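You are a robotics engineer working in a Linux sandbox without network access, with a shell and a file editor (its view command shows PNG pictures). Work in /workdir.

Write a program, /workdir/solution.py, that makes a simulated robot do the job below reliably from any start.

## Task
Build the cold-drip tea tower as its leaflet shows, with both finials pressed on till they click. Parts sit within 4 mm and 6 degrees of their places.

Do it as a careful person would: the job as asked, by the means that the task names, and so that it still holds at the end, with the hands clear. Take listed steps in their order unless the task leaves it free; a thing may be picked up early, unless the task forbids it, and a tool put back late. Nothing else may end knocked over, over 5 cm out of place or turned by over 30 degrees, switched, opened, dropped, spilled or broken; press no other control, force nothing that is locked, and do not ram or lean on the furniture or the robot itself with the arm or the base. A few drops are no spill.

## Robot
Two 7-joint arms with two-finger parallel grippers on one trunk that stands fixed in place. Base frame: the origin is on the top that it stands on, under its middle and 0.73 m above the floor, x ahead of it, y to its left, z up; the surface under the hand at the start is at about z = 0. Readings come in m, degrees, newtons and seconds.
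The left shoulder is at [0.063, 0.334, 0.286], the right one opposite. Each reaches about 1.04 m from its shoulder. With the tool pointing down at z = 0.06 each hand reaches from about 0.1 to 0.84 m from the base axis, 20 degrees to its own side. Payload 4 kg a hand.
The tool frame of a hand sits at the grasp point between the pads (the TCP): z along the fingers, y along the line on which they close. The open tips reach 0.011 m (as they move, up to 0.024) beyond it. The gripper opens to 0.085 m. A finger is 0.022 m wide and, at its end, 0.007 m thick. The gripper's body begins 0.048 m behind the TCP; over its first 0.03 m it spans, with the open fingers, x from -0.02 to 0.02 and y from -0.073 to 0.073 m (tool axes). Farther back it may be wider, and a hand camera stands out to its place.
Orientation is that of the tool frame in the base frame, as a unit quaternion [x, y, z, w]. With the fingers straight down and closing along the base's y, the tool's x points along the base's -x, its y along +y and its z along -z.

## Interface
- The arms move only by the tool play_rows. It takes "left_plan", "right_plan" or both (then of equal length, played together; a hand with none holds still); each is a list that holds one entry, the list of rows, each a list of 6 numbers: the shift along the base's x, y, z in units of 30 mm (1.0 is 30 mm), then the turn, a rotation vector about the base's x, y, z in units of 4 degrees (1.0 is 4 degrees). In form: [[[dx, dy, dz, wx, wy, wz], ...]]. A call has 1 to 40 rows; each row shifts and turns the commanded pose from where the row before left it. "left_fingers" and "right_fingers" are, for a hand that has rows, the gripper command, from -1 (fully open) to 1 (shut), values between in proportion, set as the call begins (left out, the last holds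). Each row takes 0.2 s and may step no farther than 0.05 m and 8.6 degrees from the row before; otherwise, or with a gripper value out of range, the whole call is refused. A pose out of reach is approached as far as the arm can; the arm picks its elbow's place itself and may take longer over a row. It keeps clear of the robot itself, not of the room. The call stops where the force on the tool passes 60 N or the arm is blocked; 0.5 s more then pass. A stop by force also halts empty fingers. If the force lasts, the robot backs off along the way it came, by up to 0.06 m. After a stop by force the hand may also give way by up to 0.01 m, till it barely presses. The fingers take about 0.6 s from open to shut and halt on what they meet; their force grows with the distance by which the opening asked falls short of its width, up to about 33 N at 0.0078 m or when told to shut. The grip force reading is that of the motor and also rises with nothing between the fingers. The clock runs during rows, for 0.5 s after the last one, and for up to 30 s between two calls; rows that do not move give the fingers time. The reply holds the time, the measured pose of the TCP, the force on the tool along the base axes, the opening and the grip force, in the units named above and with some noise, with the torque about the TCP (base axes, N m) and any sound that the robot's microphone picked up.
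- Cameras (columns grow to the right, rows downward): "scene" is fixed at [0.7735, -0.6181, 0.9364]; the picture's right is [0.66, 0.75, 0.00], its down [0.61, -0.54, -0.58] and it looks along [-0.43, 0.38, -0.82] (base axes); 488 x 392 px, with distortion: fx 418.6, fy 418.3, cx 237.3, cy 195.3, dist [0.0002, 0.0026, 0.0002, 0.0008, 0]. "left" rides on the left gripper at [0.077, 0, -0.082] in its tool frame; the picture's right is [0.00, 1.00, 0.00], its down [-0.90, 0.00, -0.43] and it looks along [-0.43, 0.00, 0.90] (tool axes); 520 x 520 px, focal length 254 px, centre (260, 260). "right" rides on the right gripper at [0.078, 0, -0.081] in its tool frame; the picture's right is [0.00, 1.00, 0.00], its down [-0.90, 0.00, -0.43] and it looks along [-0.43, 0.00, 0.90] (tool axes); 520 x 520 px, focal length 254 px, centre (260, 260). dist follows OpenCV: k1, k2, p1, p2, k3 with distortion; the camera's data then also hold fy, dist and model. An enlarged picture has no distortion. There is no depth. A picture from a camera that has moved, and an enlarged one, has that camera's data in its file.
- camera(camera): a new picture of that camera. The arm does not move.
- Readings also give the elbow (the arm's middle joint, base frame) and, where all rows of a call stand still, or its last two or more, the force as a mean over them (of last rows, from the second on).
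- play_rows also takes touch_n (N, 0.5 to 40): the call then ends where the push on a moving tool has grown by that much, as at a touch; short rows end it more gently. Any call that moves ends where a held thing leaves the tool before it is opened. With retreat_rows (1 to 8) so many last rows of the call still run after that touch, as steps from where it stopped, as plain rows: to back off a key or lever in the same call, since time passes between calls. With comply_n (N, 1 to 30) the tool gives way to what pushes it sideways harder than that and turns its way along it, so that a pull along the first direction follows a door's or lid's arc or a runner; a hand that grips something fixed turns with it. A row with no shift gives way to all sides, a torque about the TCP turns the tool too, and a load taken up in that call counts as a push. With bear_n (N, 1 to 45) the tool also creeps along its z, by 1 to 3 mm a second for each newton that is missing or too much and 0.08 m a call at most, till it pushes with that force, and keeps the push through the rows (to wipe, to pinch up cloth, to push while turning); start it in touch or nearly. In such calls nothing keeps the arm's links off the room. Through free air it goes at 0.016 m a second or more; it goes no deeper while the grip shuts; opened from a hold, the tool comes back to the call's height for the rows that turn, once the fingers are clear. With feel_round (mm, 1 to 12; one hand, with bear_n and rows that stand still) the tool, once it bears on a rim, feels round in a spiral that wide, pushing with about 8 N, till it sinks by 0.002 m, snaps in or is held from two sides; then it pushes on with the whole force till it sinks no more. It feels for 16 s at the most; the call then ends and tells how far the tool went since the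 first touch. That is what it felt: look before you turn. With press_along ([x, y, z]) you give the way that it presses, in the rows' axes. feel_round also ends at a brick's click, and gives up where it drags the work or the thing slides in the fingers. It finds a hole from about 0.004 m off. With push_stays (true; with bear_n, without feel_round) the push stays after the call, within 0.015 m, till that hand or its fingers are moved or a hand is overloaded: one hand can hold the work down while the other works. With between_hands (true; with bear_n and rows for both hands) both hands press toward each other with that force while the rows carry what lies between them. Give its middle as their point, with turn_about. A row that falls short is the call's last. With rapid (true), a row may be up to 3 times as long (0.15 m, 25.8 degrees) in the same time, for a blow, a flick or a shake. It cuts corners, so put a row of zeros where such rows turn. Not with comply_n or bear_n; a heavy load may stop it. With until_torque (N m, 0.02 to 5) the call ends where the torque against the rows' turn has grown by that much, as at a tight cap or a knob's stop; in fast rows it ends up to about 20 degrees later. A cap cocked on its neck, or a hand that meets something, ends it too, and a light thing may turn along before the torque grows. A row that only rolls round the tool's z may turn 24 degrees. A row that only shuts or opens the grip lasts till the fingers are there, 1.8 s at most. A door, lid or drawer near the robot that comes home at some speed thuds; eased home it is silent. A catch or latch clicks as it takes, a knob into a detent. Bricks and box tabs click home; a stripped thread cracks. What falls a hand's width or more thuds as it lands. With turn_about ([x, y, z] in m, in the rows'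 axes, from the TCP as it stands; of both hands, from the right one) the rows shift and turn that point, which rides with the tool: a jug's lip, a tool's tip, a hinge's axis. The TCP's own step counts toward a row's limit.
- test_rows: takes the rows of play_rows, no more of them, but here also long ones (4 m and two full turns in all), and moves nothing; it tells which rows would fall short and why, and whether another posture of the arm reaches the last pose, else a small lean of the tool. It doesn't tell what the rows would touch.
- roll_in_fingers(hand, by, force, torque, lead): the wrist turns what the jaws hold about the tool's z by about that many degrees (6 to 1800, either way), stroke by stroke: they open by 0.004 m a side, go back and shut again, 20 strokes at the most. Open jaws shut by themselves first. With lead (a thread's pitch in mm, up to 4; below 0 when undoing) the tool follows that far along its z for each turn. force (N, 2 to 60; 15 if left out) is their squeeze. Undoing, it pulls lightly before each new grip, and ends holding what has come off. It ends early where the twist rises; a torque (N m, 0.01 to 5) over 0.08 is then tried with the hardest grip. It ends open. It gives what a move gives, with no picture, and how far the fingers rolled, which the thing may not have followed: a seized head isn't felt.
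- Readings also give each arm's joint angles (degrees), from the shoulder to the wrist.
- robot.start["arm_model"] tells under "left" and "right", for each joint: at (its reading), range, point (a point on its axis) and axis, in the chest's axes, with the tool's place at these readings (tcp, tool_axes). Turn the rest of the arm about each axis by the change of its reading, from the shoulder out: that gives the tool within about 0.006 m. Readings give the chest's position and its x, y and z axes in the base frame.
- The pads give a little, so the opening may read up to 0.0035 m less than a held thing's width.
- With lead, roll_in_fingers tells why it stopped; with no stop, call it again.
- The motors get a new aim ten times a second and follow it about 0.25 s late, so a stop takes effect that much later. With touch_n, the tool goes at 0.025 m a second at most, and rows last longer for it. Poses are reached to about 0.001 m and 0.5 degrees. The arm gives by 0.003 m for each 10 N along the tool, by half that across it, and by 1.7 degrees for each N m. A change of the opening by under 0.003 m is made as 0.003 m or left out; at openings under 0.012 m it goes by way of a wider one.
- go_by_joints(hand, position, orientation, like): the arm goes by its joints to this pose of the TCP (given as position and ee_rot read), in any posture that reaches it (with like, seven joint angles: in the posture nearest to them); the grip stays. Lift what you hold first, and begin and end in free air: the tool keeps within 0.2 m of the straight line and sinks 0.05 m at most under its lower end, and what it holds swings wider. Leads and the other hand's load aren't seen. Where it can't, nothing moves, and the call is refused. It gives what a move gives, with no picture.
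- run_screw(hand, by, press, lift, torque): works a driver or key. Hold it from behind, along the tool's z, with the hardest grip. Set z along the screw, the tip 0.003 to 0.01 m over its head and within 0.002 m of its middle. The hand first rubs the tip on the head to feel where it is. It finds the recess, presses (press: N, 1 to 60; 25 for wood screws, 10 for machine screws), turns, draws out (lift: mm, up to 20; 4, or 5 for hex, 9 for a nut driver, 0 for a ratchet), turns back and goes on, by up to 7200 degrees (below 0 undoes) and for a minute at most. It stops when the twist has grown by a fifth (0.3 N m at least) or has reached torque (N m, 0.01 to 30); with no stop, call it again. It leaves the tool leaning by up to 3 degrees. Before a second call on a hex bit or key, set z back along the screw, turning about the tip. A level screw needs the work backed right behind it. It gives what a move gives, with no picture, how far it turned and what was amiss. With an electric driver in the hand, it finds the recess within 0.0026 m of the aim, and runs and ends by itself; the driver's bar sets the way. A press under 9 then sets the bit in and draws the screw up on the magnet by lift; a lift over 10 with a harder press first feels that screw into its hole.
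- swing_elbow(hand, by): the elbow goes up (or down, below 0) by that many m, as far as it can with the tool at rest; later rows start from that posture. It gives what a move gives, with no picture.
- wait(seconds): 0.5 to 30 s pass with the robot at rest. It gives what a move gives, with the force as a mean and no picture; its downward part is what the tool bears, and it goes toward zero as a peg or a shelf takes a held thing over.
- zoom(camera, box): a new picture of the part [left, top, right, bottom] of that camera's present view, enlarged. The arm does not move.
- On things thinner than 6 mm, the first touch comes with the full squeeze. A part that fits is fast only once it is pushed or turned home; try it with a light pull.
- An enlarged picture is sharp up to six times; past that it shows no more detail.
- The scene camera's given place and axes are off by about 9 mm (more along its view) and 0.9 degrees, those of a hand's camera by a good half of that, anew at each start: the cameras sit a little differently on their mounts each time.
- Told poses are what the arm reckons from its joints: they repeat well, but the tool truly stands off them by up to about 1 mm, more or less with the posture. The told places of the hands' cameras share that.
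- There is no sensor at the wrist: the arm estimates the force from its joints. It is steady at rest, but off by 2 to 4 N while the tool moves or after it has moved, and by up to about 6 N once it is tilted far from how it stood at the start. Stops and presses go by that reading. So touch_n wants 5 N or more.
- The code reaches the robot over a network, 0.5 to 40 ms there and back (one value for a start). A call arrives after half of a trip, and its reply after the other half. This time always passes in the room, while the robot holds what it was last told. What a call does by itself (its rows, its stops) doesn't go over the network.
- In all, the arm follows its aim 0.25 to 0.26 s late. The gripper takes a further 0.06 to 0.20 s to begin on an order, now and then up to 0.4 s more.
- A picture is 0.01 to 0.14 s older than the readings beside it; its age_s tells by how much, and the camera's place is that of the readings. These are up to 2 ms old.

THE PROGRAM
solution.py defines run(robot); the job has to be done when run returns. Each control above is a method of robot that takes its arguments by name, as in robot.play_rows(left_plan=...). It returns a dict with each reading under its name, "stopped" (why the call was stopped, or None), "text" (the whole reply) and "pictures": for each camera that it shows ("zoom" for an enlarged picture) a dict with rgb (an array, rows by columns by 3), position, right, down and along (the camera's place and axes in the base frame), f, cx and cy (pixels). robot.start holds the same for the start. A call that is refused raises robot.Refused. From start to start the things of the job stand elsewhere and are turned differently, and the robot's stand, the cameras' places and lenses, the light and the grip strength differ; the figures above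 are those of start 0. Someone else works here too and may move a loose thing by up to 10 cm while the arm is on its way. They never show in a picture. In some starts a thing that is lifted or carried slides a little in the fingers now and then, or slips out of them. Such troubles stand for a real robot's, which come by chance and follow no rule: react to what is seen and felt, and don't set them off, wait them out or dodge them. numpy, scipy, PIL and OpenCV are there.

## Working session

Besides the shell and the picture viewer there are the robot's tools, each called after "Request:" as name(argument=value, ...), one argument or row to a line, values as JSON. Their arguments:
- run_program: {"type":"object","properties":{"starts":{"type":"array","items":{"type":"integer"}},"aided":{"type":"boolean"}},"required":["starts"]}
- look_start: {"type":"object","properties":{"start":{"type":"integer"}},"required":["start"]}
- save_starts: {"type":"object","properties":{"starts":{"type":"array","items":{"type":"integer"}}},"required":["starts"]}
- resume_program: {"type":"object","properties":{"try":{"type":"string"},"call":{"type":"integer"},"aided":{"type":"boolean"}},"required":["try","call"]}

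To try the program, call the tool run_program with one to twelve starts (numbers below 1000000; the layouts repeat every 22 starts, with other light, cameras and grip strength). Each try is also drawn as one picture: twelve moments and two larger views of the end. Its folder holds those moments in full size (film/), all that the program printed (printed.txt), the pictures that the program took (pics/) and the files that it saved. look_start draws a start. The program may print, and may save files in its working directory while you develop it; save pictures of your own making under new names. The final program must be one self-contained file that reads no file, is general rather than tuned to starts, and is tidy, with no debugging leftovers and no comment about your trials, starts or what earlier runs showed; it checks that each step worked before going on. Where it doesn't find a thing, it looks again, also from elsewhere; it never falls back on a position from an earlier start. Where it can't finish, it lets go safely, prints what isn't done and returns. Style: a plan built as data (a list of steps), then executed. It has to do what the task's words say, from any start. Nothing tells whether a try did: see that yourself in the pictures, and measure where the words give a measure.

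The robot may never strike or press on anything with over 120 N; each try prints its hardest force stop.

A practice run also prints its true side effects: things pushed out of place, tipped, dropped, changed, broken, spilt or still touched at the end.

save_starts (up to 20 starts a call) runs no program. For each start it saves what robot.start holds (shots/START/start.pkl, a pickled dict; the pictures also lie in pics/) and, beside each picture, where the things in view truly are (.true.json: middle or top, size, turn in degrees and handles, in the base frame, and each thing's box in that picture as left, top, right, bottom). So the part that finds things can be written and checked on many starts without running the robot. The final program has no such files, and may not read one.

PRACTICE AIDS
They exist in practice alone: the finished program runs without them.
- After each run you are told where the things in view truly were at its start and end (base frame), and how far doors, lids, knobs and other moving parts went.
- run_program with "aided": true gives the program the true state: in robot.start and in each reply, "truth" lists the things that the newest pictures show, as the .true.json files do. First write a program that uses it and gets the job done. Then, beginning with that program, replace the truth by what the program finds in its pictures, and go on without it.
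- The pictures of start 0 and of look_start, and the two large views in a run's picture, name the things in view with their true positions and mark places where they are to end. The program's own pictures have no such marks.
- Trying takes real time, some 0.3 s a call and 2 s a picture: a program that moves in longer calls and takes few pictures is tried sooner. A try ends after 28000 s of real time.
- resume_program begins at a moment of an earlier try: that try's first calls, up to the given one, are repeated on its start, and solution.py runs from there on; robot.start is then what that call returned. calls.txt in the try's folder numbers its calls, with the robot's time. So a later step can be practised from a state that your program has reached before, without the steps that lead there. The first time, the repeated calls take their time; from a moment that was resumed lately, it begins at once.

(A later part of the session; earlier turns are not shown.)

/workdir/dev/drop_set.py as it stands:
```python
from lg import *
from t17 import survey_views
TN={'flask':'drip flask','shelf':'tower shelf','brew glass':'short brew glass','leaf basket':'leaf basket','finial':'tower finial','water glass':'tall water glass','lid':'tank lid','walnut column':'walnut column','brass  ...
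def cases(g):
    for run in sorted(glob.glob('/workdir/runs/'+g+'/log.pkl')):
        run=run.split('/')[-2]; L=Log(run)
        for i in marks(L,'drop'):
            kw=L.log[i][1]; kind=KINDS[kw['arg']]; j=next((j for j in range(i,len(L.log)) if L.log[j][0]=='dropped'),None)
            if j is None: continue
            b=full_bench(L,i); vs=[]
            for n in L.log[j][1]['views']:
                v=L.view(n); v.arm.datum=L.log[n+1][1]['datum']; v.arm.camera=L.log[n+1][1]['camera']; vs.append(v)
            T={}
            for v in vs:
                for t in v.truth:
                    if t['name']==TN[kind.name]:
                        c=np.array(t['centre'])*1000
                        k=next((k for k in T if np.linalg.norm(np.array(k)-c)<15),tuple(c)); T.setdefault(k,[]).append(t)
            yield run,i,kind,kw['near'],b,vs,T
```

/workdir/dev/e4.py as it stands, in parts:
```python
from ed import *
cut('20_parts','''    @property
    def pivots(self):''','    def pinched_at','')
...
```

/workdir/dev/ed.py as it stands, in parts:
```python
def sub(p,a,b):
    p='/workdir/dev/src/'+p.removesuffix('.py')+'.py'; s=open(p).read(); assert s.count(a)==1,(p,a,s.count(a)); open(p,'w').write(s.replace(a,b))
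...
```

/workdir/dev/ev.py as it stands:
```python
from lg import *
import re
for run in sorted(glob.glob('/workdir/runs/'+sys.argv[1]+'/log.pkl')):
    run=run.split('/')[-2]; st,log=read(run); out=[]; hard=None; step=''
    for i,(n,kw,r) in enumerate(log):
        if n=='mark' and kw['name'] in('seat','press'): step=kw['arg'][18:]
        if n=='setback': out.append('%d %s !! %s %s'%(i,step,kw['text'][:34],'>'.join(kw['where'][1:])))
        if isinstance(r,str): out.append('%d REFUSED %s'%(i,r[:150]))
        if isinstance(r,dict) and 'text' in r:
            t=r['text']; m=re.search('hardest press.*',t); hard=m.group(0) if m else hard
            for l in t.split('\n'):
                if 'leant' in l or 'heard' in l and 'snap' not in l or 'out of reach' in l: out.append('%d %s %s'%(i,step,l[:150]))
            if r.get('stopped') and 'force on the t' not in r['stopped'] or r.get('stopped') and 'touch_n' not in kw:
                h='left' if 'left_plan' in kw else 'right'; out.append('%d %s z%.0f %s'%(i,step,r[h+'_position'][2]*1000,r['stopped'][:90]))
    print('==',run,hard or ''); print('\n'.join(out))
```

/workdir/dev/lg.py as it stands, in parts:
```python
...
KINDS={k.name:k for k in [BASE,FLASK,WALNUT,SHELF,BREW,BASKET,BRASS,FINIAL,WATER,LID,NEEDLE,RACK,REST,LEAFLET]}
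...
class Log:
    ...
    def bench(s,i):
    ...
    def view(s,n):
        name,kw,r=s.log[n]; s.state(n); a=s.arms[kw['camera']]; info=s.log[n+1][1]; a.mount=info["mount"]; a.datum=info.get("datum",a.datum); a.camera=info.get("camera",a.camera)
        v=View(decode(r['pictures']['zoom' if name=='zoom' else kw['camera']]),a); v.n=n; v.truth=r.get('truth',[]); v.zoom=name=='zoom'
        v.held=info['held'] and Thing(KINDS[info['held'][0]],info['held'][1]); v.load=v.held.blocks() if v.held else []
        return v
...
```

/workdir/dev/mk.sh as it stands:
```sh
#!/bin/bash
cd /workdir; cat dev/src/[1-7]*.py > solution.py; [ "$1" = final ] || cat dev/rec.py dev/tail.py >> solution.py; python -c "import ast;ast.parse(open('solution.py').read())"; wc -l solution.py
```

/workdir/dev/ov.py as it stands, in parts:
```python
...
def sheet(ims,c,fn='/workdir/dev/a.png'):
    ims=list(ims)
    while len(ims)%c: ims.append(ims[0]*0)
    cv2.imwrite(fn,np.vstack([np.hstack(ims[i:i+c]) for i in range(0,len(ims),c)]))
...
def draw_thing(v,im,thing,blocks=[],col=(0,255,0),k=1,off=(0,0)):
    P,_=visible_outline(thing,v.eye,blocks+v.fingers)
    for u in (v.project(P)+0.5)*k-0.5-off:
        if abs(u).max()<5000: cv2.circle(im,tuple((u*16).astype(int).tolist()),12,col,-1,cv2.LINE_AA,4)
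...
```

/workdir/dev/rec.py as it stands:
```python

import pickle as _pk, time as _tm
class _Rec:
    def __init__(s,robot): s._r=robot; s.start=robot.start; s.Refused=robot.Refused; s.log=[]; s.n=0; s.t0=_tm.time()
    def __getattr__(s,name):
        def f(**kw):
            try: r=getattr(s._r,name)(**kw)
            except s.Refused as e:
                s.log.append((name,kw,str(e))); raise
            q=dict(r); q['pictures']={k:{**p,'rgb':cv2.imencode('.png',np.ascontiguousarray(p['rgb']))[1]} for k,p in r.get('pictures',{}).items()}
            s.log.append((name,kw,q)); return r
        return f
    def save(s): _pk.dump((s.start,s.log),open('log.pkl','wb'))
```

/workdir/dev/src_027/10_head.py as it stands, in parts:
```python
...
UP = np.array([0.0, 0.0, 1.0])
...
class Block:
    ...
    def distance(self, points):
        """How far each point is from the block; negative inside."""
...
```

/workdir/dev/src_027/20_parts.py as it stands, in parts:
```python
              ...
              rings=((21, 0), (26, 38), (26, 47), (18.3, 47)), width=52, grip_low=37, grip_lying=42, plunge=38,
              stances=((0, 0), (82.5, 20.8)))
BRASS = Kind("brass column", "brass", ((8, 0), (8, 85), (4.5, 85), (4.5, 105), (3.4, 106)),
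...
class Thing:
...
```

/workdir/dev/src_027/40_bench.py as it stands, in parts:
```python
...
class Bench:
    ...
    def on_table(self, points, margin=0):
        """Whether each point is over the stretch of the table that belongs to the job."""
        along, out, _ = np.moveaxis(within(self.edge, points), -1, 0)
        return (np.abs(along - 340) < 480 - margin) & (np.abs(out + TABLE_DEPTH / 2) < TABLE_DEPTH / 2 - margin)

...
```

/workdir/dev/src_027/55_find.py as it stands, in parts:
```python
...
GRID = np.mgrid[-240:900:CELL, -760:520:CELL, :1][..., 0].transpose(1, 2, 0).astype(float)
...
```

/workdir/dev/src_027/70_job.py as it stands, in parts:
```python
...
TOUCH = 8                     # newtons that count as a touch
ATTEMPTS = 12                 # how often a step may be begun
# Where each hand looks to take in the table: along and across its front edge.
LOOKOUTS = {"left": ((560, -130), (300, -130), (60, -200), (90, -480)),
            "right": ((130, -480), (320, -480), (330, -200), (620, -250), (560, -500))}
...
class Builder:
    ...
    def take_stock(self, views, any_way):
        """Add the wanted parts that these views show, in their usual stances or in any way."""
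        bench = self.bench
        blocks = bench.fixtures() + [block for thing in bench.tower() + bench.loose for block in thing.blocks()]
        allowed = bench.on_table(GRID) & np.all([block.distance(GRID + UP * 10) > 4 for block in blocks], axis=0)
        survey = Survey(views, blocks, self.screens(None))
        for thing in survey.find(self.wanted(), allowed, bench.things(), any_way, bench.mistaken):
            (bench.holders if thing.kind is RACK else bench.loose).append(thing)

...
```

```bash
cd /workdir/dev; cat ed.py; python - <<'E'
from ed import *
sub('20_parts','stances=((0, 0), (82.5, 20.8)))','stances=((0, 0), (82.5, 20.8), (45, 14)))')
sub('70_job','''        allowed = bench.on_table(GRID) & np.all([block.distance(GRID + UP * 10) > 4 for block in blocks], axis=0)
''','''        allowed = bench.on_table(GRID) & (GRID[..., 0] > REARMOST)
        allowed &= np.all([block.distance(GRID + UP * 10) > 4 for block in blocks], axis=0)
''')
sub('70_job','''ATTEMPTS = 12                 # how often a step may be begun
''','''ATTEMPTS = 12                 # how often a step may be begun
REARMOST = -120               # the least x at which a hand can work beside the mast
''')
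E
./mk.sh; timeout 560 python t38.py '028_start53*'
```

```text
def sub(p,a,b):
    p='/workdir/dev/src/'+p.removesuffix('.py')+'.py'; s=open(p).read(); assert s.count(a)==1,(p,a,s.count(a)); open(p,'w').write(s.replace(a,b))
def cut(p,a,b,new):
    p='/workdir/dev/src/'+p.removesuffix('.py')+'.py'; s=open(p).read(); assert s.count(a)==1,(p,a,s.count(a)); i=s.index(a); j=s.index(b,i) if b else len(s); open(p,'w').write(s[:i]+new+s[j:])
2131 solution.py
_start53 139 flask         tilt 0 | q 0.43 [0.5 1.2 0. ] lean 0  3.4s
_start53 245 walnut column tilt 0 | q 0.66 [ 0.6  0.6 -0.5] lean 0  6.6s
_start53 365 walnut column tilt 38 | q 0.74 [ 0.6  0.6 -0.4] lean 38 T 6.7s
_start53 486 shelf         tilt 0 | q 0.71 [0.6 0.1 0. ] lean 0  3.1s
_start53 581 brew glass    tilt 0 | q 0.57 [-0.1  0.7  0. ] lean 0  3.6s
_start53 619 brew glass    tilt 0 | q 0.55 [-0.4  0.2  0. ] lean 0  3.7s
_start53 716 leaf basket   tilt 45 | q 0.40 [-402.7   53.8    1.6] lean 45  4.1s
_start53 733 leaf basket   tilt 45 | q 0.53 [-3.5  1.7  1.6] lean 45  3.4s
_start53 760 leaf basket   tilt 45 | q 0.46 [-400.6   47.3    1.6] lean 45  4.5s
_start53 777 leaf basket   tilt 45 | q 0.56 [-4.2  1.8  1.6] lean 45  3.8s
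_start53 794 leaf basket   tilt 45 | q 0.37 [-15.4  -2.4   1.6] lean 45  3.9s
_start53 811 leaf basket   tilt 45 | q 0.34 [-406.7   50.3    1.6] lean 45  3.2s
_start53 828 leaf basket   tilt 45 | q 0.51 [-4.4  1.9  1.6] lean 45  3.3s
_start53 845 leaf basket   tilt 45 | q 0.33 [-403.1   50.2    1.6] lean 45  3.3s
_start53 863 leaf basket   tilt 45 | q 0.35 [-403.2   48.1    1.6] lean 45  3.2s
_start53 880 leaf basket   tilt 45 | q 0.44 [-9.2 -3.4  1.6] lean 45  3.2s
_start53 904 leaf basket   tilt 45 | q 0.41 [-392.8   58.5    1.6] lean 45  4.6s
```

```bash
cd /workdir/dev; timeout 560 python t38.py '028_start53*' 716 733
```

```text
   cand leaf basket [288. -32.  24.] -> [286. -26.  24.] 0 0 q 0.33
   cand leaf basket [276.  -4.  24.] -> [274.  -9.  24.] 127 83 q 0.32
   cand leaf basket [-116.   52.   24.] -> [-114.   45.   24.] -32 83 q 0.31
   cand leaf basket [528.  -0.  24.] -> [541.   9.  24.] 79 83 q 0.30
   cand leaf basket [-76. 116.  24.] -> [-93. 129.  24.] -116 83 q 0.40
   cand leaf basket [284. -24.  31.] -> [273. -11.  31.] -33 45 q 0.34
   cand leaf basket [524.   4.  31.] -> [537.   8.  31.] -74 45 q 0.32
   cand leaf basket [268.  12.  31.] -> [278.   2.  31.] -122 45 q 0.28
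   cand leaf basket [-116.   56.   31.] -> [-128.   44.   31.] 7 45 q 0.41
_start53 716 leaf basket   tilt 45 | q 0.40 [-402.7   53.8    1.6] lean 45  4.6s
   cand leaf basket [292.  -8.  24.] -> [289.  -1.  24.] -147 83 q 0.39
   cand leaf basket [392. 132.  24.] -> [394. 142.  24.] 99 83 q 0.35
   cand leaf basket [256. 272.  24.] -> [268. 275.  24.] -46 83 q 0.35
   cand leaf basket [364. 164.  24.] -> [375. 180.  24.] 161 83 q 0.35
   cand leaf basket [276.  -4.  31.] -> [271.  -8.  31.] -56 45 q 0.54
   cand leaf basket [384. 136.  31.] -> [378. 136.  31.] -33 45 q 0.34
   cand leaf basket [252. 272.  31.] -> [267. 280.  31.] 142 45 q 0.33
   cand leaf basket [360. 168.  31.] -> [371. 176.  31.] 145 45 q 0.36
_start53 733 leaf basket   tilt 45 | q 0.53 [-3.5  1.7  1.6] lean 45  3.4s
```

View /workdir/dev/a.png

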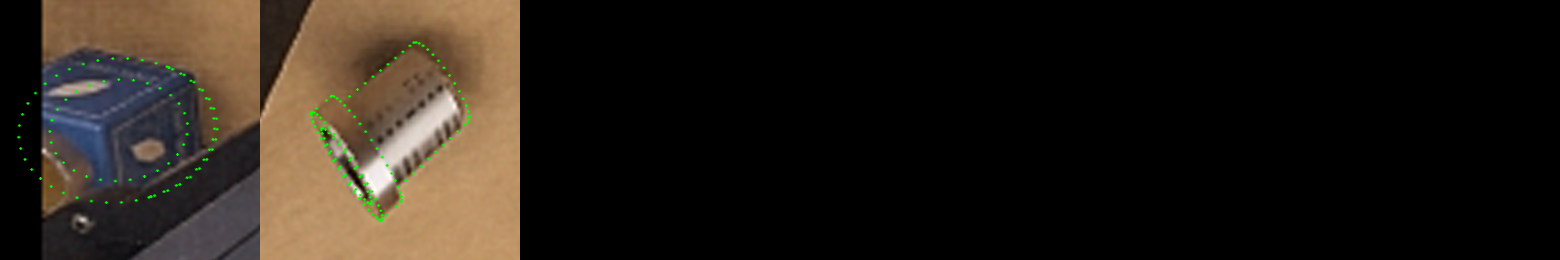

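```bash
cd /workdir/dev; cp src_027/*.py src/; diff -r src src_027; ./mk.sh; tail -3 ../solution.py | cut -c1-100
```

```text
2129 solution.py
    try: _run(_R)
    finally:
        _R.save(); print('t',[r['time'] for _,_,r in _R.log if isinstance(r,dict) and 'time' in r][-
```

Request:
run_program(
  starts=[104,109,115,123,127,132],
)

```text
start 104: the program ran to its end; ended at 919 s after 557 calls; force stops 0; side effects: none; picture: runs/029_start104/film.png
truly, at the start (base frame, m): tower base middle [0.265, -0.288, 0.02], turned -141.0 degrees; walnut column middle [0.679, -0.325, 0.067], turned 122.0 degrees; brass column middle [0.619, -0.362, 0.059], turned 122.0 degrees; tower shelf middle [0.489, -0.353, 0.021], turned 130.0 degrees; walnut column middle [0.639, -0.262, 0.067], turned 122.0 degrees; brass column middle [0.579, -0.299, 0.059], turned 122.0 degrees; tower shelf middle [0.42, -0.412, 0.021], turned 130.0 degrees; short brew glass middle [0.412, -0.144, 0.032], turned -33.0 degrees; leaf basket middle [0.275, -0.067, 0.024], turned 35.0 degrees; tall water glass middle [0.149, -0.204, 0.044], turned -93.0 degrees; tank lid middle [0.398, -0.034, 0.009], turned 173.0 degrees; drip needle middle [0.574, -0.225, 0.071], turned 122.0 degrees; tower finial middle [0.212, -0.03, 0.011], turned -76.0 degrees; tower finial middle [0.057, -0.063, 0.011], turned 35.0 degrees; shelf rest middle [0.455, -0.382, 0.008], turned 130.0 degrees; leaflet middle [0.265, -0.622, 0.133], turned 136.0 degrees
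truly, at the end (base frame, m): tower base middle [0.265, -0.288, 0.02], turned -141.0 degrees; drip flask middle [0.266, -0.288, 0.056], turned -116.0 degrees; walnut column middle [0.217, -0.326, 0.083], turned 49.0 degrees; brass column middle [0.312, -0.25, 0.18], turned 158.0 degrees; tower shelf middle [0.264, -0.288, 0.122], turned -141.0 degrees; walnut column middle [0.312, -0.25, 0.083], turned 176.0 degrees; tower shelf middle [0.265, -0.288, 0.217], turned -142.0 degrees; short brew glass middle [0.264, -0.287, 0.145], turned -54.0 degrees; leaf basket middle [0.265, -0.287, 0.163], turned -1.0 degrees; tall water glass middle [0.265, -0.288, 0.252], turned -70.0 degrees; tank lid middle [0.265, -0.288, 0.299], turned 136.0 degrees; drip needle middle [0.265, -0.288, 0.277], turned 108.0 degrees; tower finial middle [0.217, -0.326, 0.236], turned -76.0 degrees; tower finial middle [0.312, -0.25, 0.236], turned -85.0 degrees; leaflet middle [0.265, -0.622, 0.133], turned 136.0 degrees
panel 5: seat the brass column (second): the brass column is not where it was
panel 6: seat the finial (second): the finial is not where it was
The tower is built.
t 918.6 real 965

start 109: the program ran to its end; ended at 1039 s after 571 calls; force stops 0; side effects: none; picture: runs/029_start109/film.png
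truly, at the start (base frame, m): tower base middle [0.302, 0.25, 0.02], turned -95.0 degrees; drip flask middle [0.139, 0.251, 0.04], turned 73.0 degrees; walnut column middle [0.651, 0.316, 0.067], turned -153.0 degrees; brass column middle [0.683, 0.253, 0.059], turned -153.0 degrees; tower shelf middle [0.625, 0.097, 0.021], turned -174.0 degrees; walnut column middle [0.585, 0.281, 0.067], turned -153.0 degrees; brass column middle [0.617, 0.219, 0.059], turned -153.0 degrees; tower shelf middle [0.635, 0.008, 0.021], turned -174.0 degrees; short brew glass middle [0.099, 0.056, 0.032], turned -67.0 degrees; leaf basket middle [0.279, -0.044, 0.024], turned -105.0 degrees; tall water glass middle [0.166, 0.155, 0.044], turned 44.0 degrees; tank lid middle [0.376, -0.024, 0.009], turned 156.0 degrees; drip needle middle [0.543, 0.22, 0.071], turned -153.0 degrees; tower finial middle [0.429, 0.267, 0.011], turned 74.0 degrees; column rack middle [0.607, 0.254, 0.033], turned -153.0 degrees; leaflet middle [0.581, -0.234, 0.133], turned 171.0 degrees
truly, at the end (base frame, m): tower base middle [0.302, 0.25, 0.02], turned -95.0 degrees; drip flask middle [0.303, 0.25, 0.056], turned 110.0 degrees; walnut column middle [0.296, 0.19, 0.083], turned 67.0 degrees; tower shelf middle [0.302, 0.25, 0.217], turned -95.0 degrees; tower shelf middle [0.302, 0.25, 0.122], turned -95.0 degrees; short brew glass middle [0.302, 0.249, 0.145], turned -178.0 degrees; leaf basket middle [0.302, 0.249, 0.163], turned -21.0 degrees; tall water glass middle [0.303, 0.25, 0.252], turned 38.0 degrees; tank lid middle [0.302, 0.249, 0.299], turned 121.0 degrees; drip needle middle [0.303, 0.249, 0.277], turned -129.0 degrees; tower finial middle [0.297, 0.19, 0.236], turned -95.0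 degrees; tower finial middle [0.307, 0.31, 0.236], turned 129.0 degrees; leaflet middle [0.581, -0.234, 0.133], turned 171.0 degrees
panel 2: seat the flask: the flask is not where it was
panel 2: seat the flask: the flask cannot be reached
panel 6: seat the finial (second): the finial is not where it was
The tower is built.
t 1039.2 real 1062

start 115: the program ran to its end; ended at 984 s after 523 calls; force stops 0; side effects: none; picture: runs/029_start115/film.png
truly, at the start (base frame, m): tower base middle [0.3, 0.143, 0.02], turned 178.0 degrees; drip flask middle [0.027, 0.101, 0.04], turned -12.0 degrees; walnut column middle [0.667, 0.26, 0.067], turned 163.0 degrees; brass column middle [0.647, 0.194, 0.059], turned 163.0 degrees; tower shelf middle [0.591, 0.095, 0.021], turned 169.0 degrees; walnut column middle [0.595, 0.282, 0.067], turned 163.0 degrees; brass column middle [0.575, 0.215, 0.059], turned 163.0 degrees; tower shelf middle [0.574, 0.007, 0.021], turned 169.0 degrees; short brew glass middle [0.065, -0.127, 0.032], turned 50.0 degrees; leaf basket middle [0.172, -0.053, 0.024], turned 57.0 degrees; tall water glass middle [0.262, -0.011, 0.044], turned -169.0 degrees; tank lid middle [-0.055, 0.201, 0.009], turned 118.0 degrees; drip needle middle [0.523, 0.268, 0.071], turned 163.0 degrees; tower finial middle [0.17, 0.247, 0.011], turned 26.0 degrees; tower finial middle [0.31, 0.266, 0.011], turned -82.0 degrees; leaflet middle [0.535, -0.206, 0.133], turned -170.0 degrees
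truly, at the end (base frame, m): tower base middle [0.3, 0.143, 0.02], turned 178.0 degrees; drip flask middle [0.3, 0.144, 0.056], turned -14.0 degrees; walnut column middle [0.24, 0.145, 0.083], turned 86.0 degrees; tower shelf middle [0.3, 0.143, 0.217], turned 178.0 degrees; walnut column middle [0.36, 0.141, 0.083], turned 147.0 degrees; brass column middle [0.24, 0.145, 0.18], turned 176.0 degrees; tower shelf middle [0.301, 0.144, 0.122], turned 178.0 degrees; short brew glass middle [0.3, 0.144, 0.145], turned 48.0 degrees; leaf basket middle [0.301, 0.144, 0.163], turned 131.0 degrees; tall water glass middle [0.301, 0.142, 0.252], turned -141.0 degrees; tank lid middle [0.3, 0.141, 0.299], turned 12.0 degrees; drip needle middle [0.3, 0.142, 0.277], turned 177.0 degrees; tower finial middle [0.24, 0.145, 0.236], turned -49.0 degrees; tower finial middle [0.361, 0.141, 0.236], turned -105.0 degrees; leaflet middle [0.535, -0.206, 0.133], turned -170.0 degrees
panel 6: seat the finial (second): no clear path for the right hand
panel 6: seat the finial (second): no clear path for the right hand
panel 6: seat the finial (second): no clear path for the right hand
panel 6: seat the finial (second): no clear path for the left hand
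The tower is built.
t 984.5 real 1065

start 123: the program ran to its end; ended at 826 s after 498 calls; force stops 0; side effects: none; picture: runs/029_start123/film.png
truly, at the start (base frame, m): tower base middle [0.38, 0.069, 0.02], turned 6.0 degrees; drip flask middle [0.318, 0.255, 0.04], turned 170.0 degrees; walnut column middle [0.618, 0.29, 0.067], turned 172.0 degrees; brass column middle [0.608, 0.221, 0.059], turned 172.0 degrees; tower shelf middle [0.587, 0.082, 0.021], turned -171.0 degrees; walnut column middle [0.544, 0.301, 0.067], turned 172.0 degrees; brass column middle [0.534, 0.232, 0.059], turned 172.0 degrees; tower shelf middle [0.602, -0.007, 0.021], turned -171.0 degrees; short brew glass middle [-0.069, 0.118, 0.032], turned -124.0 degrees; leaf basket middle [0.213, 0.116, 0.024], turned 175.0 degrees; tall water glass middle [0.231, -0.102, 0.044], turned -77.0 degrees; tank lid middle [0.142, 0.199, 0.009], turned 157.0 degrees; drip needle middle [0.475, 0.276, 0.071], turned 172.0 degrees; tower finial middle [0.152, 0.323, 0.011], turned -164.0 degrees; tower finial middle [0.388, 0.319, 0.011], turned 97.0 degrees; leaflet middle [0.59, -0.191, 0.133], turned -179.0 degrees
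truly, at the end (base frame, m): tower base middle [0.38, 0.069, 0.02], turned 6.0 degrees; drip flask middle [0.381, 0.069, 0.056], turned 156.0 degrees; walnut column middle [0.44, 0.075, 0.083], turned 147.0 degrees; brass column middle [0.321, 0.063, 0.18], turned -168.0 degrees; tower shelf middle [0.38, 0.07, 0.217], turned -174.0 degrees; walnut column middle [0.321, 0.063, 0.083], turned 162.0 degrees; brass column middle [0.44, 0.075, 0.18], turned -167.0 degrees; tower shelf middle [0.381, 0.069, 0.122], turned -174.0 degrees; short brew glass middle [0.381, 0.07, 0.145], turned -148.0 degrees; leaf basket middle [0.38, 0.069, 0.163], turned -179.0 degrees; tall water glass middle [0.38, 0.069, 0.252], turned -41.0 degrees; tank lid middle [0.38, 0.069, 0.299], turned -70.0 degrees; drip needle middle [0.38, 0.069, 0.277], turned 162.0 degrees; tower finial middle [0.321, 0.063, 0.236], turned -19.0 degrees; tower finial middle [0.44, 0.075, 0.236], turned -127.0 degrees; leaflet middle [0.59, -0.191, 0.133], turned -179.0 degrees
panel 3: seat the shelf: the shelf is not where it was
panel 6: seat the finial (second): the finial is not where it was
The tower is built.
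t 825.5 real 866

start 127: the program ran to its end; ended at 1624 s after 835 calls; force stops 0; side effects: none; picture: runs/029_start127/film.png
truly, at the start (base frame, m): tower base middle [0.333, 0.097, 0.02], turned 179.0 degrees; drip flask middle [0.315, -0.065, 0.04], turned 112.0 degrees; walnut column middle [0.651, 0.237, 0.067], turned 177.0 degrees; brass column middle [0.647, 0.167, 0.059], turned 177.0 degrees; tower shelf middle [0.604, 0.065, 0.021], turned -158.0 degrees; walnut column middle [0.576, 0.241, 0.067], turned 177.0 degrees; brass column middle [0.572, 0.171, 0.059], turned 177.0 degrees; tower shelf middle [0.637, -0.019, 0.021], turned -158.0 degrees; short brew glass middle [0.172, 0.097, 0.032], turned 113.0 degrees; leaf basket middle [0.238, 0.229, 0.024], turned -172.0 degrees; tall water glass middle [0.111, -0.003, 0.044], turned 67.0 degrees; tank lid middle [0.109, 0.211, 0.009], turned -100.0 degrees; drip needle middle [0.509, 0.21, 0.071], turned 177.0 degrees; tower finial middle [0.107, 0.102, 0.011], turned -120.0 degrees; tower finial middle [0.031, 0.138, 0.011], turned 167.0 degrees; leaflet middle [0.425, -0.289, 0.133], turned 171.0 degrees
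truly, at the end (base frame, m): tower base middle [0.333, 0.097, 0.02], turned 179.0 degrees; drip flask middle [0.334, 0.097, 0.056], turned 111.0 degrees; walnut column middle [0.393, 0.096, 0.083], turned -139.0 degrees; brass column middle [0.393, 0.096, 0.18], turned -169.0 degrees; tower shelf middle [0.333, 0.096, 0.217], turned 179.0 degrees; walnut column middle [0.273, 0.098, 0.083], turned 131.0 degrees; brass column middle [0.273, 0.098, 0.18], turned -170.0 degrees; tower shelf middle [0.334, 0.097, 0.122], turned 179.0 degrees; short brew glass middle [0.333, 0.097, 0.145], turned 133.0 degrees; leaf basket middle [0.334, 0.097, 0.163], turned 172.0 degrees; tall water glass middle [0.111, -0.003, 0.044], turned 67.0 degrees; tank lid middle [0.109, 0.211, 0.009], turned -100.0 degrees; drip needle middle [0.509, 0.21, 0.071], turned 177.0 degrees; tower finial middle [0.393, 0.096, 0.236], turned -41.0 degrees; tower finial middle [0.277, 0.097, 0.242], turned -37.0 degrees; leaflet middle [0.425, -0.289, 0.133], turned 171.0 degrees
panel 4: seat the brew glass: the brew glass is not where it was
panel 6: seat the finial (second): no clear path for the right hand
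panel 6: press the finial (second): the finial is not where it was
panel 6: seat the finial (second): the finial is not where it was
panel 6: seat the finial (second): no finial was found
panel 6: seat the finial (second): no finial was found
panel 6: seat the finial (second): no finial was found
panel 6: seat the finial (second): no finial was found
panel 6: seat the finial (second): no finial was found
panel 6: seat the finial (second): no finial was found
panel 6: seat the finial (second): no finial was found
panel 6: seat the finial (second): no finial was found
panel 6: seat the finial (second): no finial was found
Not done: panel 6: seat the finial (second); panel 6: press the finial (second); panel 7: seat the water glass; panel 8: seat the lid; panel 8: seat the drip needle
t 1623.6 real 1449

start 132: the program ran to its end; ended at 798 s after 484 calls; force stops 0; side effects: none; picture: runs/029_start132/film.png
truly, at the start (base frame, m): tower base middle [0.293, -0.177, 0.02], turned 139.0 degrees; drip flask middle [0.172, -0.319, 0.04], turned -37.0 degrees; walnut column middle [0.653, -0.323, 0.067], turned 124.0 degrees; brass column middle [0.595, -0.363, 0.059], turned 124.0 degrees; tower shelf middle [0.487, -0.435, 0.021], turned 136.0 degrees; walnut column middle [0.611, -0.261, 0.067], turned 124.0 degrees; brass column middle [0.553, -0.301, 0.059], turned 124.0 degrees; tower shelf middle [0.425, -0.5, 0.021], turned 136.0 degrees; short brew glass middle [0.112, -0.12, 0.032], turned -90.0 degrees; leaf basket middle [0.209, 0.097, 0.024], turned 168.0 degrees; tall water glass middle [0.361, -0.381, 0.044], turned -46.0 degrees; tank lid middle [0.146, -0.023, 0.009], turned 76.0 degrees; drip needle middle [0.546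, -0.227, 0.071], turned 124.0 degrees; tower finial middle [0.445, -0.157, 0.011], turned 50.0 degrees; tower finial middle [0.505, -0.121, 0.011], turned 25.0 degrees; shelf rest middle [0.456, -0.468, 0.008], turned 136.0 degrees
truly, at the end (base frame, m): tower base middle [0.293, -0.177, 0.02], turned 139.0 degrees; drip flask middle [0.294, -0.177, 0.056], turned -48.0 degrees; walnut column middle [0.247, -0.138, 0.083], turned 53.0 degrees; brass column middle [0.339, -0.217, 0.18], turned 98.0 degrees; tower shelf middle [0.293, -0.177, 0.217], turned 139.0 degrees; walnut column middle [0.338, -0.217, 0.083], turned 113.0 degrees; tower shelf middle [0.293, -0.177, 0.122], turned 139.0 degrees; short brew glass middle [0.294, -0.178, 0.145], turned -56.0 degrees; leaf basket middle [0.294, -0.178, 0.163], turned -67.0 degrees; tall water glass middle [0.293, -0.177, 0.252], turned -57.0 degrees; tank lid middle [0.293, -0.177, 0.299], turned 65.0 degrees; drip needle middle [0.292, -0.177, 0.277], turned 98.0 degrees; tower finial middle [0.247, -0.138, 0.236], turned 45.0 degrees; tower finial middle [0.339, -0.217, 0.236], turned 30.0 degrees; leaflet middle [0.184, -0.623, 0.133], turned 120.0 degrees; shelf rest middle [0.456, -0.468, 0.008], turned 136.0 degrees
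panel 4: seat the leaf basket: the leaf basket is not where it was
The tower is built.
t 798.3 real 838
```

```bash
cd /workdir/dev; python ev.py '029*' | cut -c1-190; cat lg.py
```

```text
== 029_start104 
557 brass column (second) z150 stopped in row 8 (right hand): the held thing left the tool; the commanded pose is now the
559 brass column (second) !! the brass column is not where it w fetch>pick>rise>slide>arrive>check_hold
1044 finial (second) z85 stopped in row 7 (right hand): the held thing left the tool; the commanded pose is now the
1046 finial (second) !! the finial is not where it was fetch>pick>rise>slide>arrive>check_hold
== 029_start109 
118 flask !! the flask is not where it was fetch>pick>take_hold>sight
167 flask !! the flask cannot be reached fetch>shift
1099 finial (second) !! the finial is not where it was fetch>pick>take_hold>sight
== 029_start115 
799 finial (second) !! no clear path for the right hand fetch>shift>pick>take_hold>overlook>go>refuse
812 finial (second) !! no clear path for the right hand fetch>shift>pick>take_hold>overlook>go>refuse
964 finial (second) !! no clear path for the right hand fetch>shift>put_down>go>refuse
1076 finial (second) !! no clear path for the left hand fetch>pick>take_hold>overlook>go>refuse
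== 029_start123 
312 shelf z75 stopped in row 6 (right hand): the held thing left the tool; the commanded pose is now the
314 shelf !! the shelf is not where it was fetch>pick>rise>slide>arrive>check_hold
910 finial (second) z78 stopped in row 5 (right hand): the held thing left the tool; the commanded pose is now the
912 finial (second) !! the finial is not where it was fetch>shift>pick>rise>slide>arrive>check_hold
== 029_start127 
359 brew glass !! the brew glass is not where it was fetch>pick>take_hold>sight
877 finial (second) !! no clear path for the right hand fetch>shift>put_down>lower>check_links>refuse
954  finial (second) !! the finial is not where it was inspect
1006 finial (second) !! the finial is not where it was fetch>shift>pick>take_hold>sight
1090 finial (second) !! no finial was found fetch
1158 finial (second) !! no finial was found fetch
1227 finial (second) !! no finial was found fetch
1295 finial (second) !! no finial was found fetch
1364 finial (second) !! no finial was found fetch
1432 finial (second) !! no finial was found fetch
1501 finial (second) !! no finial was found fetch
1570 finial (second) !! no finial was found fetch
1639 finial (second) !! no finial was found fetch
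== 029_start132 
423 leaf basket z96 stopped in row 5 (right hand): the held thing left the tool; the commanded pose is now the
425 leaf basket !! the leaf basket is not where it wa fetch>pick>rise>slide>arrive>check_hold
from ov import *
KINDS={k.name:k for k in [BASE,FLASK,WALNUT,SHELF,BREW,BASKET,BRASS,FINIAL,WATER,LID,NEEDLE,RACK,REST,LEAFLET]}
def read(run):
    return pickle.load(open(glob.glob(f'/workdir/runs/{run}/log.pkl')[0],'rb'))
class Log:
    def __init__(s,run):
        s.run=run; s.st,s.log=read(run); s.arms={h:Arm(h,s.st) for h in ('left','right')}
    def state(s,i):
        """arms as after entry i"""
        for n,kw,r in s.log[i::-1]:
            if isinstance(r,dict) and 'left_position' in r:
                for a in s.arms.values(): a.held=None; a.read(r)
                return r
    def bench(s,i):
        s.state(i); b=Bench(list(s.arms.values()))
        for n,kw,r in s.log[i::-1]:
            if n=='mark':
                b.edge=kw['edge']; b.leaflet=None if kw['leaflet'] is None else Thing(LEAFLET,kw['leaflet'])
                th=[Thing(KINDS[k],f) for k,f in kw['things']]; b.base=th[0] if th else None; b.loose=th[1:]
                for h,m in kw['mounts'].items(): s.arms[h].mount=m
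                break
        return b
    def view(s,n):
        name,kw,r=s.log[n]; s.state(n); a=s.arms[kw['camera']]; info=s.log[n+1][1]; a.mount=info["mount"]; a.datum=info.get("datum",a.datum); a.camera=info.get("camera",a.camera)
        v=View(decode(r['pictures']['zoom' if name=='zoom' else kw['camera']]),a); v.n=n; v.truth=r.get('truth',[]); v.zoom=name=='zoom'
        v.held=info['held'] and Thing(KINDS[info['held'][0]],info['held'][1]); v.load=v.held.blocks() if v.held else []
        return v
    def show(s,a=0,b=None):
        for i,(n,kw,r) in list(enumerate(s.log))[a:b]:
            if n=='view': continue
            if n=='mark': print(i,'##',kw['name'],kw['arg'])
            elif n=='setback': print(i,'!!',kw)
            elif n=='fit':
                d=np.linalg.inv(kw['before'][0])@kw['after'][0]
                print(i,'   fit',kw['who'],kw['kinds'][0],len(kw['kinds']),'q %.2f'%kw['q'],(kw['after'][0]-kw['before'][0])[:3,3].round(1),vec(d)[3:].round(1))
            elif isinstance(r,str): print(i,n,'REFUSED',r[:200])
            elif n in('camera','zoom'): print(i,n,kw['camera'],kw.get('box',''))
            else:
                h=kw.get('hand') or ('left' if 'left_plan' in kw else 'right'); s.state(i); A=s.arms[h]
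                opt={k:v for k,v in kw.items() if not k.endswith('plan') and k not in('position','orientation','like','hand')}
                ex=[l for l in r['text'].split('\n') if any(w in l for w in('reach','heard','felt','sank','went','meet'))]
                print(i,n[:4],h[0],len(kw.get(h+'_plan',[[]])[0]),{k[-7:]:np.round(v,2).tolist() for k,v in opt.items()} or '','t%.0f'%r['time'],A.pose.round(1),'o%.1f'%A.opening,'f',A.force.round(0),'q3 %.0f'%A.joints[2],(r['stopped'] or '')[:50],[e[:260] for e in ex] or '')
def full_bench(L,i):
    b=L.bench(i); kw=next(kw for n,kw,r in L.log[i::-1] if n=='mark'); nbuilt=kw['nbuilt']
    th=b.loose; steps=[s for s in PLAN if s.action=='seat']
    b.built=dict(zip(steps,th[:nbuilt])); rest=th[nbuilt:]; b.holders=[t for t in rest if t.kind in(RACK,REST)]; b.loose=[t for t in rest if t.kind not in(RACK,REST)]
    return b
def marks(L,name,arg=''): return [i for i,(n,kw,r) in enumerate(L.log) if n=='mark' and kw['name']==name and arg in kw['arg']]
if __name__=='__main__':
    L=Log(sys.argv[1]); L.show(*[int(x) for x in sys.argv[2:]])
```

```bash
cd /workdir/dev; python lg.py 029_start127 878 960 | cut -c1-200; cat ov.py | head -50
```

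```text
878 ## recover no clear path for the right hand
879 play r 12 {'touch_n': 15} t600 [ 46.4 147.1 145.1 209.9 -54.9] o21.6 f [ 2.  0. -0.] q3 -52  
880 play r 39  t608 [ 427.1 -239.1  430.7   14.1   -0. ] o21.6 f [-1. -1. -1.] q3 52  
881 go_b r 0  t611 [ 427.3 -239.   430.4   14.    -0. ] o21.6 f [-1. -1. -2.] q3 2  
882 ## seat panel 6: seat the finial (second)
883 ## line_up 
884 play r 19  t618 [309.7 108.8 300.8 134.1 -54.9] o21.6 f [-1.  2.  2.] q3 -24  
885 zoom right [141, 240, 420, 519]
887    fit sight_tower base 11 q 0.63 [4.8 0.4 0. ] [0. 0. 1.]
888 play r 2  t619 [290.1  84.1 287.  135.1 -55. ] o21.6 f [-1.  3.  0.] q3 -24  
889 zoom right [195, 223, 491, 519]
891    fit sight_tower base 11 q 0.71 [-0.1 -0.3 -1.3] [ 0.  0. -1.]
892 zoom right [209, 274, 295, 360]
894    fit fit_held finial 1 q 0.48 [-0.3 -0.3  0. ] [ 0.  0. -0.]
895    fit fit_held finial 1 q 0.45 [0.1 0.1 4.3] [ 0.  0. -0.]
896    fit fit_held finial 1 q 0.50 [ 1.3 -0.9  4.9] [ 0.  5. -0.]
897    fit fit_held finial 1 q 0.66 [ 0.2  0.2 -1.7] [ 0.  0. -0.]
898    fit fit_held finial 1 q 0.80 [-1.6  1.9 -1.6] [-0.  -8.1  0. ]
899    fit fit_held finial 1 q 0.66 [0.2 0.2 6.3] [ 0.  0. -0.]
900    fit fit_held finial 1 q 0.80 [-1.6  1.9  6.4] [-0.  -8.2 -0. ]
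901    fit fit_held finial 1 q 0.42 [-0.6 -0.6 -2.9] [ 0.  0. -0.]
902    fit fit_held finial 1 q 0.37 [-0.7  0.9 -1.6] [-0.  -3.7  0. ]
903    fit line_up brass column 1 q 0.00 [0. 0. 0.] [0. 0. 0.]
904 play r 3 {'touch_n': 14} t621 [289.3  84.3 271.8 134.6 -54.9] o21.6 f [-1.  2.  0.] q3 -24  
905 ## lower 
906 play r 9 {'touch_n': 8} t623 [289.2  84.5 261.4 134.7 -54.8] o21.6 f [-1.  2.  2.] q3 -24 stopped in row 6 (right hand): the force on the to 
907 wait r 0 {'seconds': 1} t624 [289.4  84.5 261.4 134.7 -54.8] o21.6 f [-1.  3.  1.] q3 -24  
908 zoom right [203, 260, 302, 359]
910    fit fit_held finial 1 q 0.62 [-0.2 -0.2  0. ] [0. 0. 0.]
911    fit fit_held finial 1 q 0.62 [-0.2 -0.2 -7.8] [0. 0. 0.]
912    fit fit_held finial 1 q 0.63 [-0.6  0.1 -7.9] [-0.  -1.6 -0. ]
913    fit fit_held finial 1 q 0.62 [-0.2 -0.2  0.3] [0. 0. 0.]
914    fit fit_held finial 1 q 0.81 [-2.   1.8 -0.8] [-0.  -8.2 -0. ]
915    fit fit_held finial 1 q 0.62 [-0.2 -0.2  8.2] [0. 0. 0.]
916    fit fit_held finial 1 q 0.81 [-2.   1.8  7.2] [-0.  -8.2  0. ]
917    fit fit_held finial 1 q 0.39 [-0.5 -0.5 -0.6] [0. 0. 0.]
918    fit fit_held finial 1 q 0.41 [-0.3 -0.6 -0.3] [0.  0.5 0. ]
919 ## lower 
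920 play r 7 {'touch_n': 14} t627 [289.7  85.1 254.9 134.3 -55.1] o21.2 f [-1.  2.  2.] q3 -25 stopped in row 7 (right hand): the force on the to 
921 wait r 0 {'seconds': 1} t628 [289.3  84.2 254.9 134.3 -55.2] o21.2 f [-1.  2.  1.] q3 -25  
922 ## let_go 
923 play r 1 {'fingers': 0.06} t629 [289.3  84.3 255.  134.2 -54.7] o40.0 f [-2.  2.  1.] q3 -25  
924 play r 5  t631 [289.3  84.3 305.1 134.2 -54.7] o40.0 f [-2.  1.  0.] q3 -25  
925 zoom right [212, 292, 298, 378]
927    fit inspect finial 1 q 0.68 [ 0.6 -0.3  0. ] [0. 0. 0.]
928 ## press panel 6: press the finial (second)
929 play r 14 {'fingers': 1.0} t634 [277.2  97.7 304.9  59.7  -0.1] o0.0 f [ 0. -0.  1.] q3 11  
930 zoom right [199, 51, 485, 337]
932    fit sight_tower base 12 q 0.58 [-5.1  0.8  0. ] [ 0.   0.  -0.2]
933 zoom right [204, 227, 290, 313]
935    fit inspect finial 1 q 0.60 [ 5.1 -3.8  0. ] [ 0.  0. -0.]
936 play r 8 {'fingers': -1.0} t637 [214.2  83.5 376.2  13.4  -0.4] o85.2 f [-0.  0. -2.] q3 18  
937 camera right 
939 zoom right [182, 0, 383, 201]
941    fit sight_tower base 12 q 0.61 [ 0.6 -1.3  0. ] [0.  0.  0.7]
942 zoom right [213, 118, 299, 204]
944    fit inspect finial 1 q 0.80 [5.2 0.4 0. ] [ 0.  0. -0.]
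945 play r 15 {'fingers': -1.0} t641 [296.3  43.1 375.8 113.4   0.1] o85.2 f [-1. -1. -2.] q3 3  
946 camera right 
948 zoom right [211, 73, 414, 276]
950    fit sight_tower base 12 q 0.62 [0.4 0.3 0. ] [ 0.  0. -0.]
951 zoom right [211, 120, 297, 206]
953    fit inspect finial 1 q 0.44 [1.4 2.3 0. ] [0. 0. 0.]
954 !! {'text': 'the finial is not where it was', 'where': ['press', 'inspect']}
955 ## recover the finial is not where it was
956 ## search 
957 play r 18 {'fingers': -1.0} t646 [281.9  94.  266.2 -11.4  15.1] o85.2 f [-0. -0. -1.] q3 26  
958 camera right 
import sys,glob,pickle,json,time; sys.path.insert(0,'/workdir/dev')
from layouts import *
def corners(b):
    if b.round: P=np.vstack([circle(b.half[0],z,count=32) for z in (-b.half[2],b.half[2])])
    else: P=np.array(list(itertools.product(*[(-h,h) for h in b.half])))
    return placed(b.frame,P)
def draw_blocks(v,im,blocks,col=(0,255,0),k=1):
    for b in blocks:
        P=corners(b); P=P[within(v.frame,P)[:,2]>3]
        if len(P)<3: continue
        uv=np.clip((v.project(P)+0.5)*k-0.5,-3000,3000)
        cv2.polylines(im,[cv2.convexHull((uv*16).astype(np.int32))],True,col,1,cv2.LINE_AA,4)
def old_view(name,st,mount):
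    d=pickle.load(open(name+'.pkl','rb')); h='left' if 'left_position' in d['tool'] else 'right'
    a=Arm(h,st); a.read(d['tool']); a.mount=mount; d['rgb']=cv2.imread(name+'.png')[:,:,::-1]; v=View(d,a); v.truth=d['truth']; return v
def sheet(ims,c,fn='/workdir/dev/a.png'):
    ims=list(ims)
    while len(ims)%c: ims.append(ims[0]*0)
    cv2.imwrite(fn,np.vstack([np.hstack(ims[i:i+c]) for i in range(0,len(ims),c)]))
ALL=dict(NAMES); ALL.update({'column rack':RACK,'shelf rest':REST})
def decode(p): return {**p,'rgb':cv2.imdecode(p['rgb'],1)}
def true_things(T):
    out=[]
    for t in T:
        if t['name'] in ALL:
            k=ALL[t['name']]; c=np.array(t['centre'])*1000.
            f=frame_at(c,t['yaw']+180,t['tilt']) if t['tilt']>30 else frame_at(c,t['yaw'])
            f[:3,3]=c-f[:3,2]*k.height/2
            if k in (RACK,REST): f[2,3]=0
            th=Thing(k,f)
            if not any(o.kind is k and np.linalg.norm(o.foot-th.foot)<8 for o in out): out.append(th)
    return out
def load(run):
    st,log=pickle.load(open(glob.glob(f'/workdir/runs/{run}/log.pkl')[0],'rb'))
    arms={h:Arm(h,st) for h in ('left','right')}; views=[]; T=list(st.get('truth',[])); phase='survey'
    for name,kw,r in log:
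        if name=='calib': phase='calib'
        if not isinstance(r,dict): continue
        for a in arms.values():
            if a.name+'_position' in r: a.read(r)
        T+=r.get('truth',[])
        if name in ('camera','zoom') and kw['camera']!='scene':
            v=View(decode(r['pictures']['zoom' if name=='zoom' else kw['camera']]),arms[kw['camera']]); v.phase=phase; v.zoom=name=='zoom'; views.append(v)
    return st,arms,views,true_things(T),T
def vec(f): return np.r_[f[:3,3],Rotation.from_matrix(f[:3,:3]).as_rotvec(degrees=True)]
def draw_thing(v,im,thing,blocks=[],col=(0,255,0),k=1,off=(0,0)):
    P,_=visible_outline(thing,v.eye,blocks+v.fingers)
    for u in (v.project(P)+0.5)*k-0.5-off:
        if abs(u).max()<5000: cv2.circle(im,tuple((u*16).astype(int).tolist()),12,col,-1,cv2.LINE_AA,4)
def crop(v,thing,S=380,blocks=[],col=(0,255,0),pad=1.25,gain=1.3,others=[]):
```

```bash
cd /workdir/dev; sed -n 50,70p ov.py; cat > t44.py <<'E'
# t44.py RUN n... : pictures n with the beliefs drawn
from lg import *
L=Log(sys.argv[1]); ims=[]
for n in map(int,sys.argv[2:]):
    v=L.view(n); im=np.ascontiguousarray(np.clip(v.rgb[:,:,::-1]*1.25,0,255).astype(np.uint8)); k=480/im.shape[0]; im=cv2.resize(im,(480,480),interpolation=cv2.INTER_CUBIC)
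    for j in range(n+2,len(L.log)):
        if L.log[j][0]!='fit': break
        last=L.log[j][1]
    else: last=None
    if L.log[n+2][0]=='fit' and not v.held:
        for kn,f in zip(last['kinds'],last['after']): draw_thing(v,im,Thing(KINDS[kn],f),k=k)
    if v.held: draw_thing(v,im,v.held,k=k,col=(0,0,255))
    cv2.putText(im,str(n),(5,20),0,0.7,(255,255,255),2); ims.append(im)
sheet(ims,3)
E
python t44.py 029_start127 885 889 892 908 925 933
```

```text
def crop(v,thing,S=380,blocks=[],col=(0,255,0),pad=1.25,gain=1.3,others=[]):
    P=placed(thing.frame,surface_points(thing.kind)); u=np.clip(v.project(P),0,520); c=(u.min(0)+u.max(0))/2; w=max((u.max(0)-u.min(0)).max()*pad,10); k=S/w; off=(c+0.5)*k-0.5-S/2
    im=cv2.warpAffine(v.rgb[:,:,::-1].astype("u1"),np.array([[k,0,0.5*k-0.5-off[0]],[0,k,0.5*k-0.5-off[1]]]),(S,S),flags=cv2.INTER_CUBIC)
    im=np.clip(im*float(gain),0,255).astype('u1').copy()
    if col: draw_thing(v,im,thing,blocks,col,k,off)
    for o,c2 in others: draw_thing(v,im,o,blocks,c2,k,off)
    return im
np.set_printoptions(suppress=True,precision=2,linewidth=200)
```

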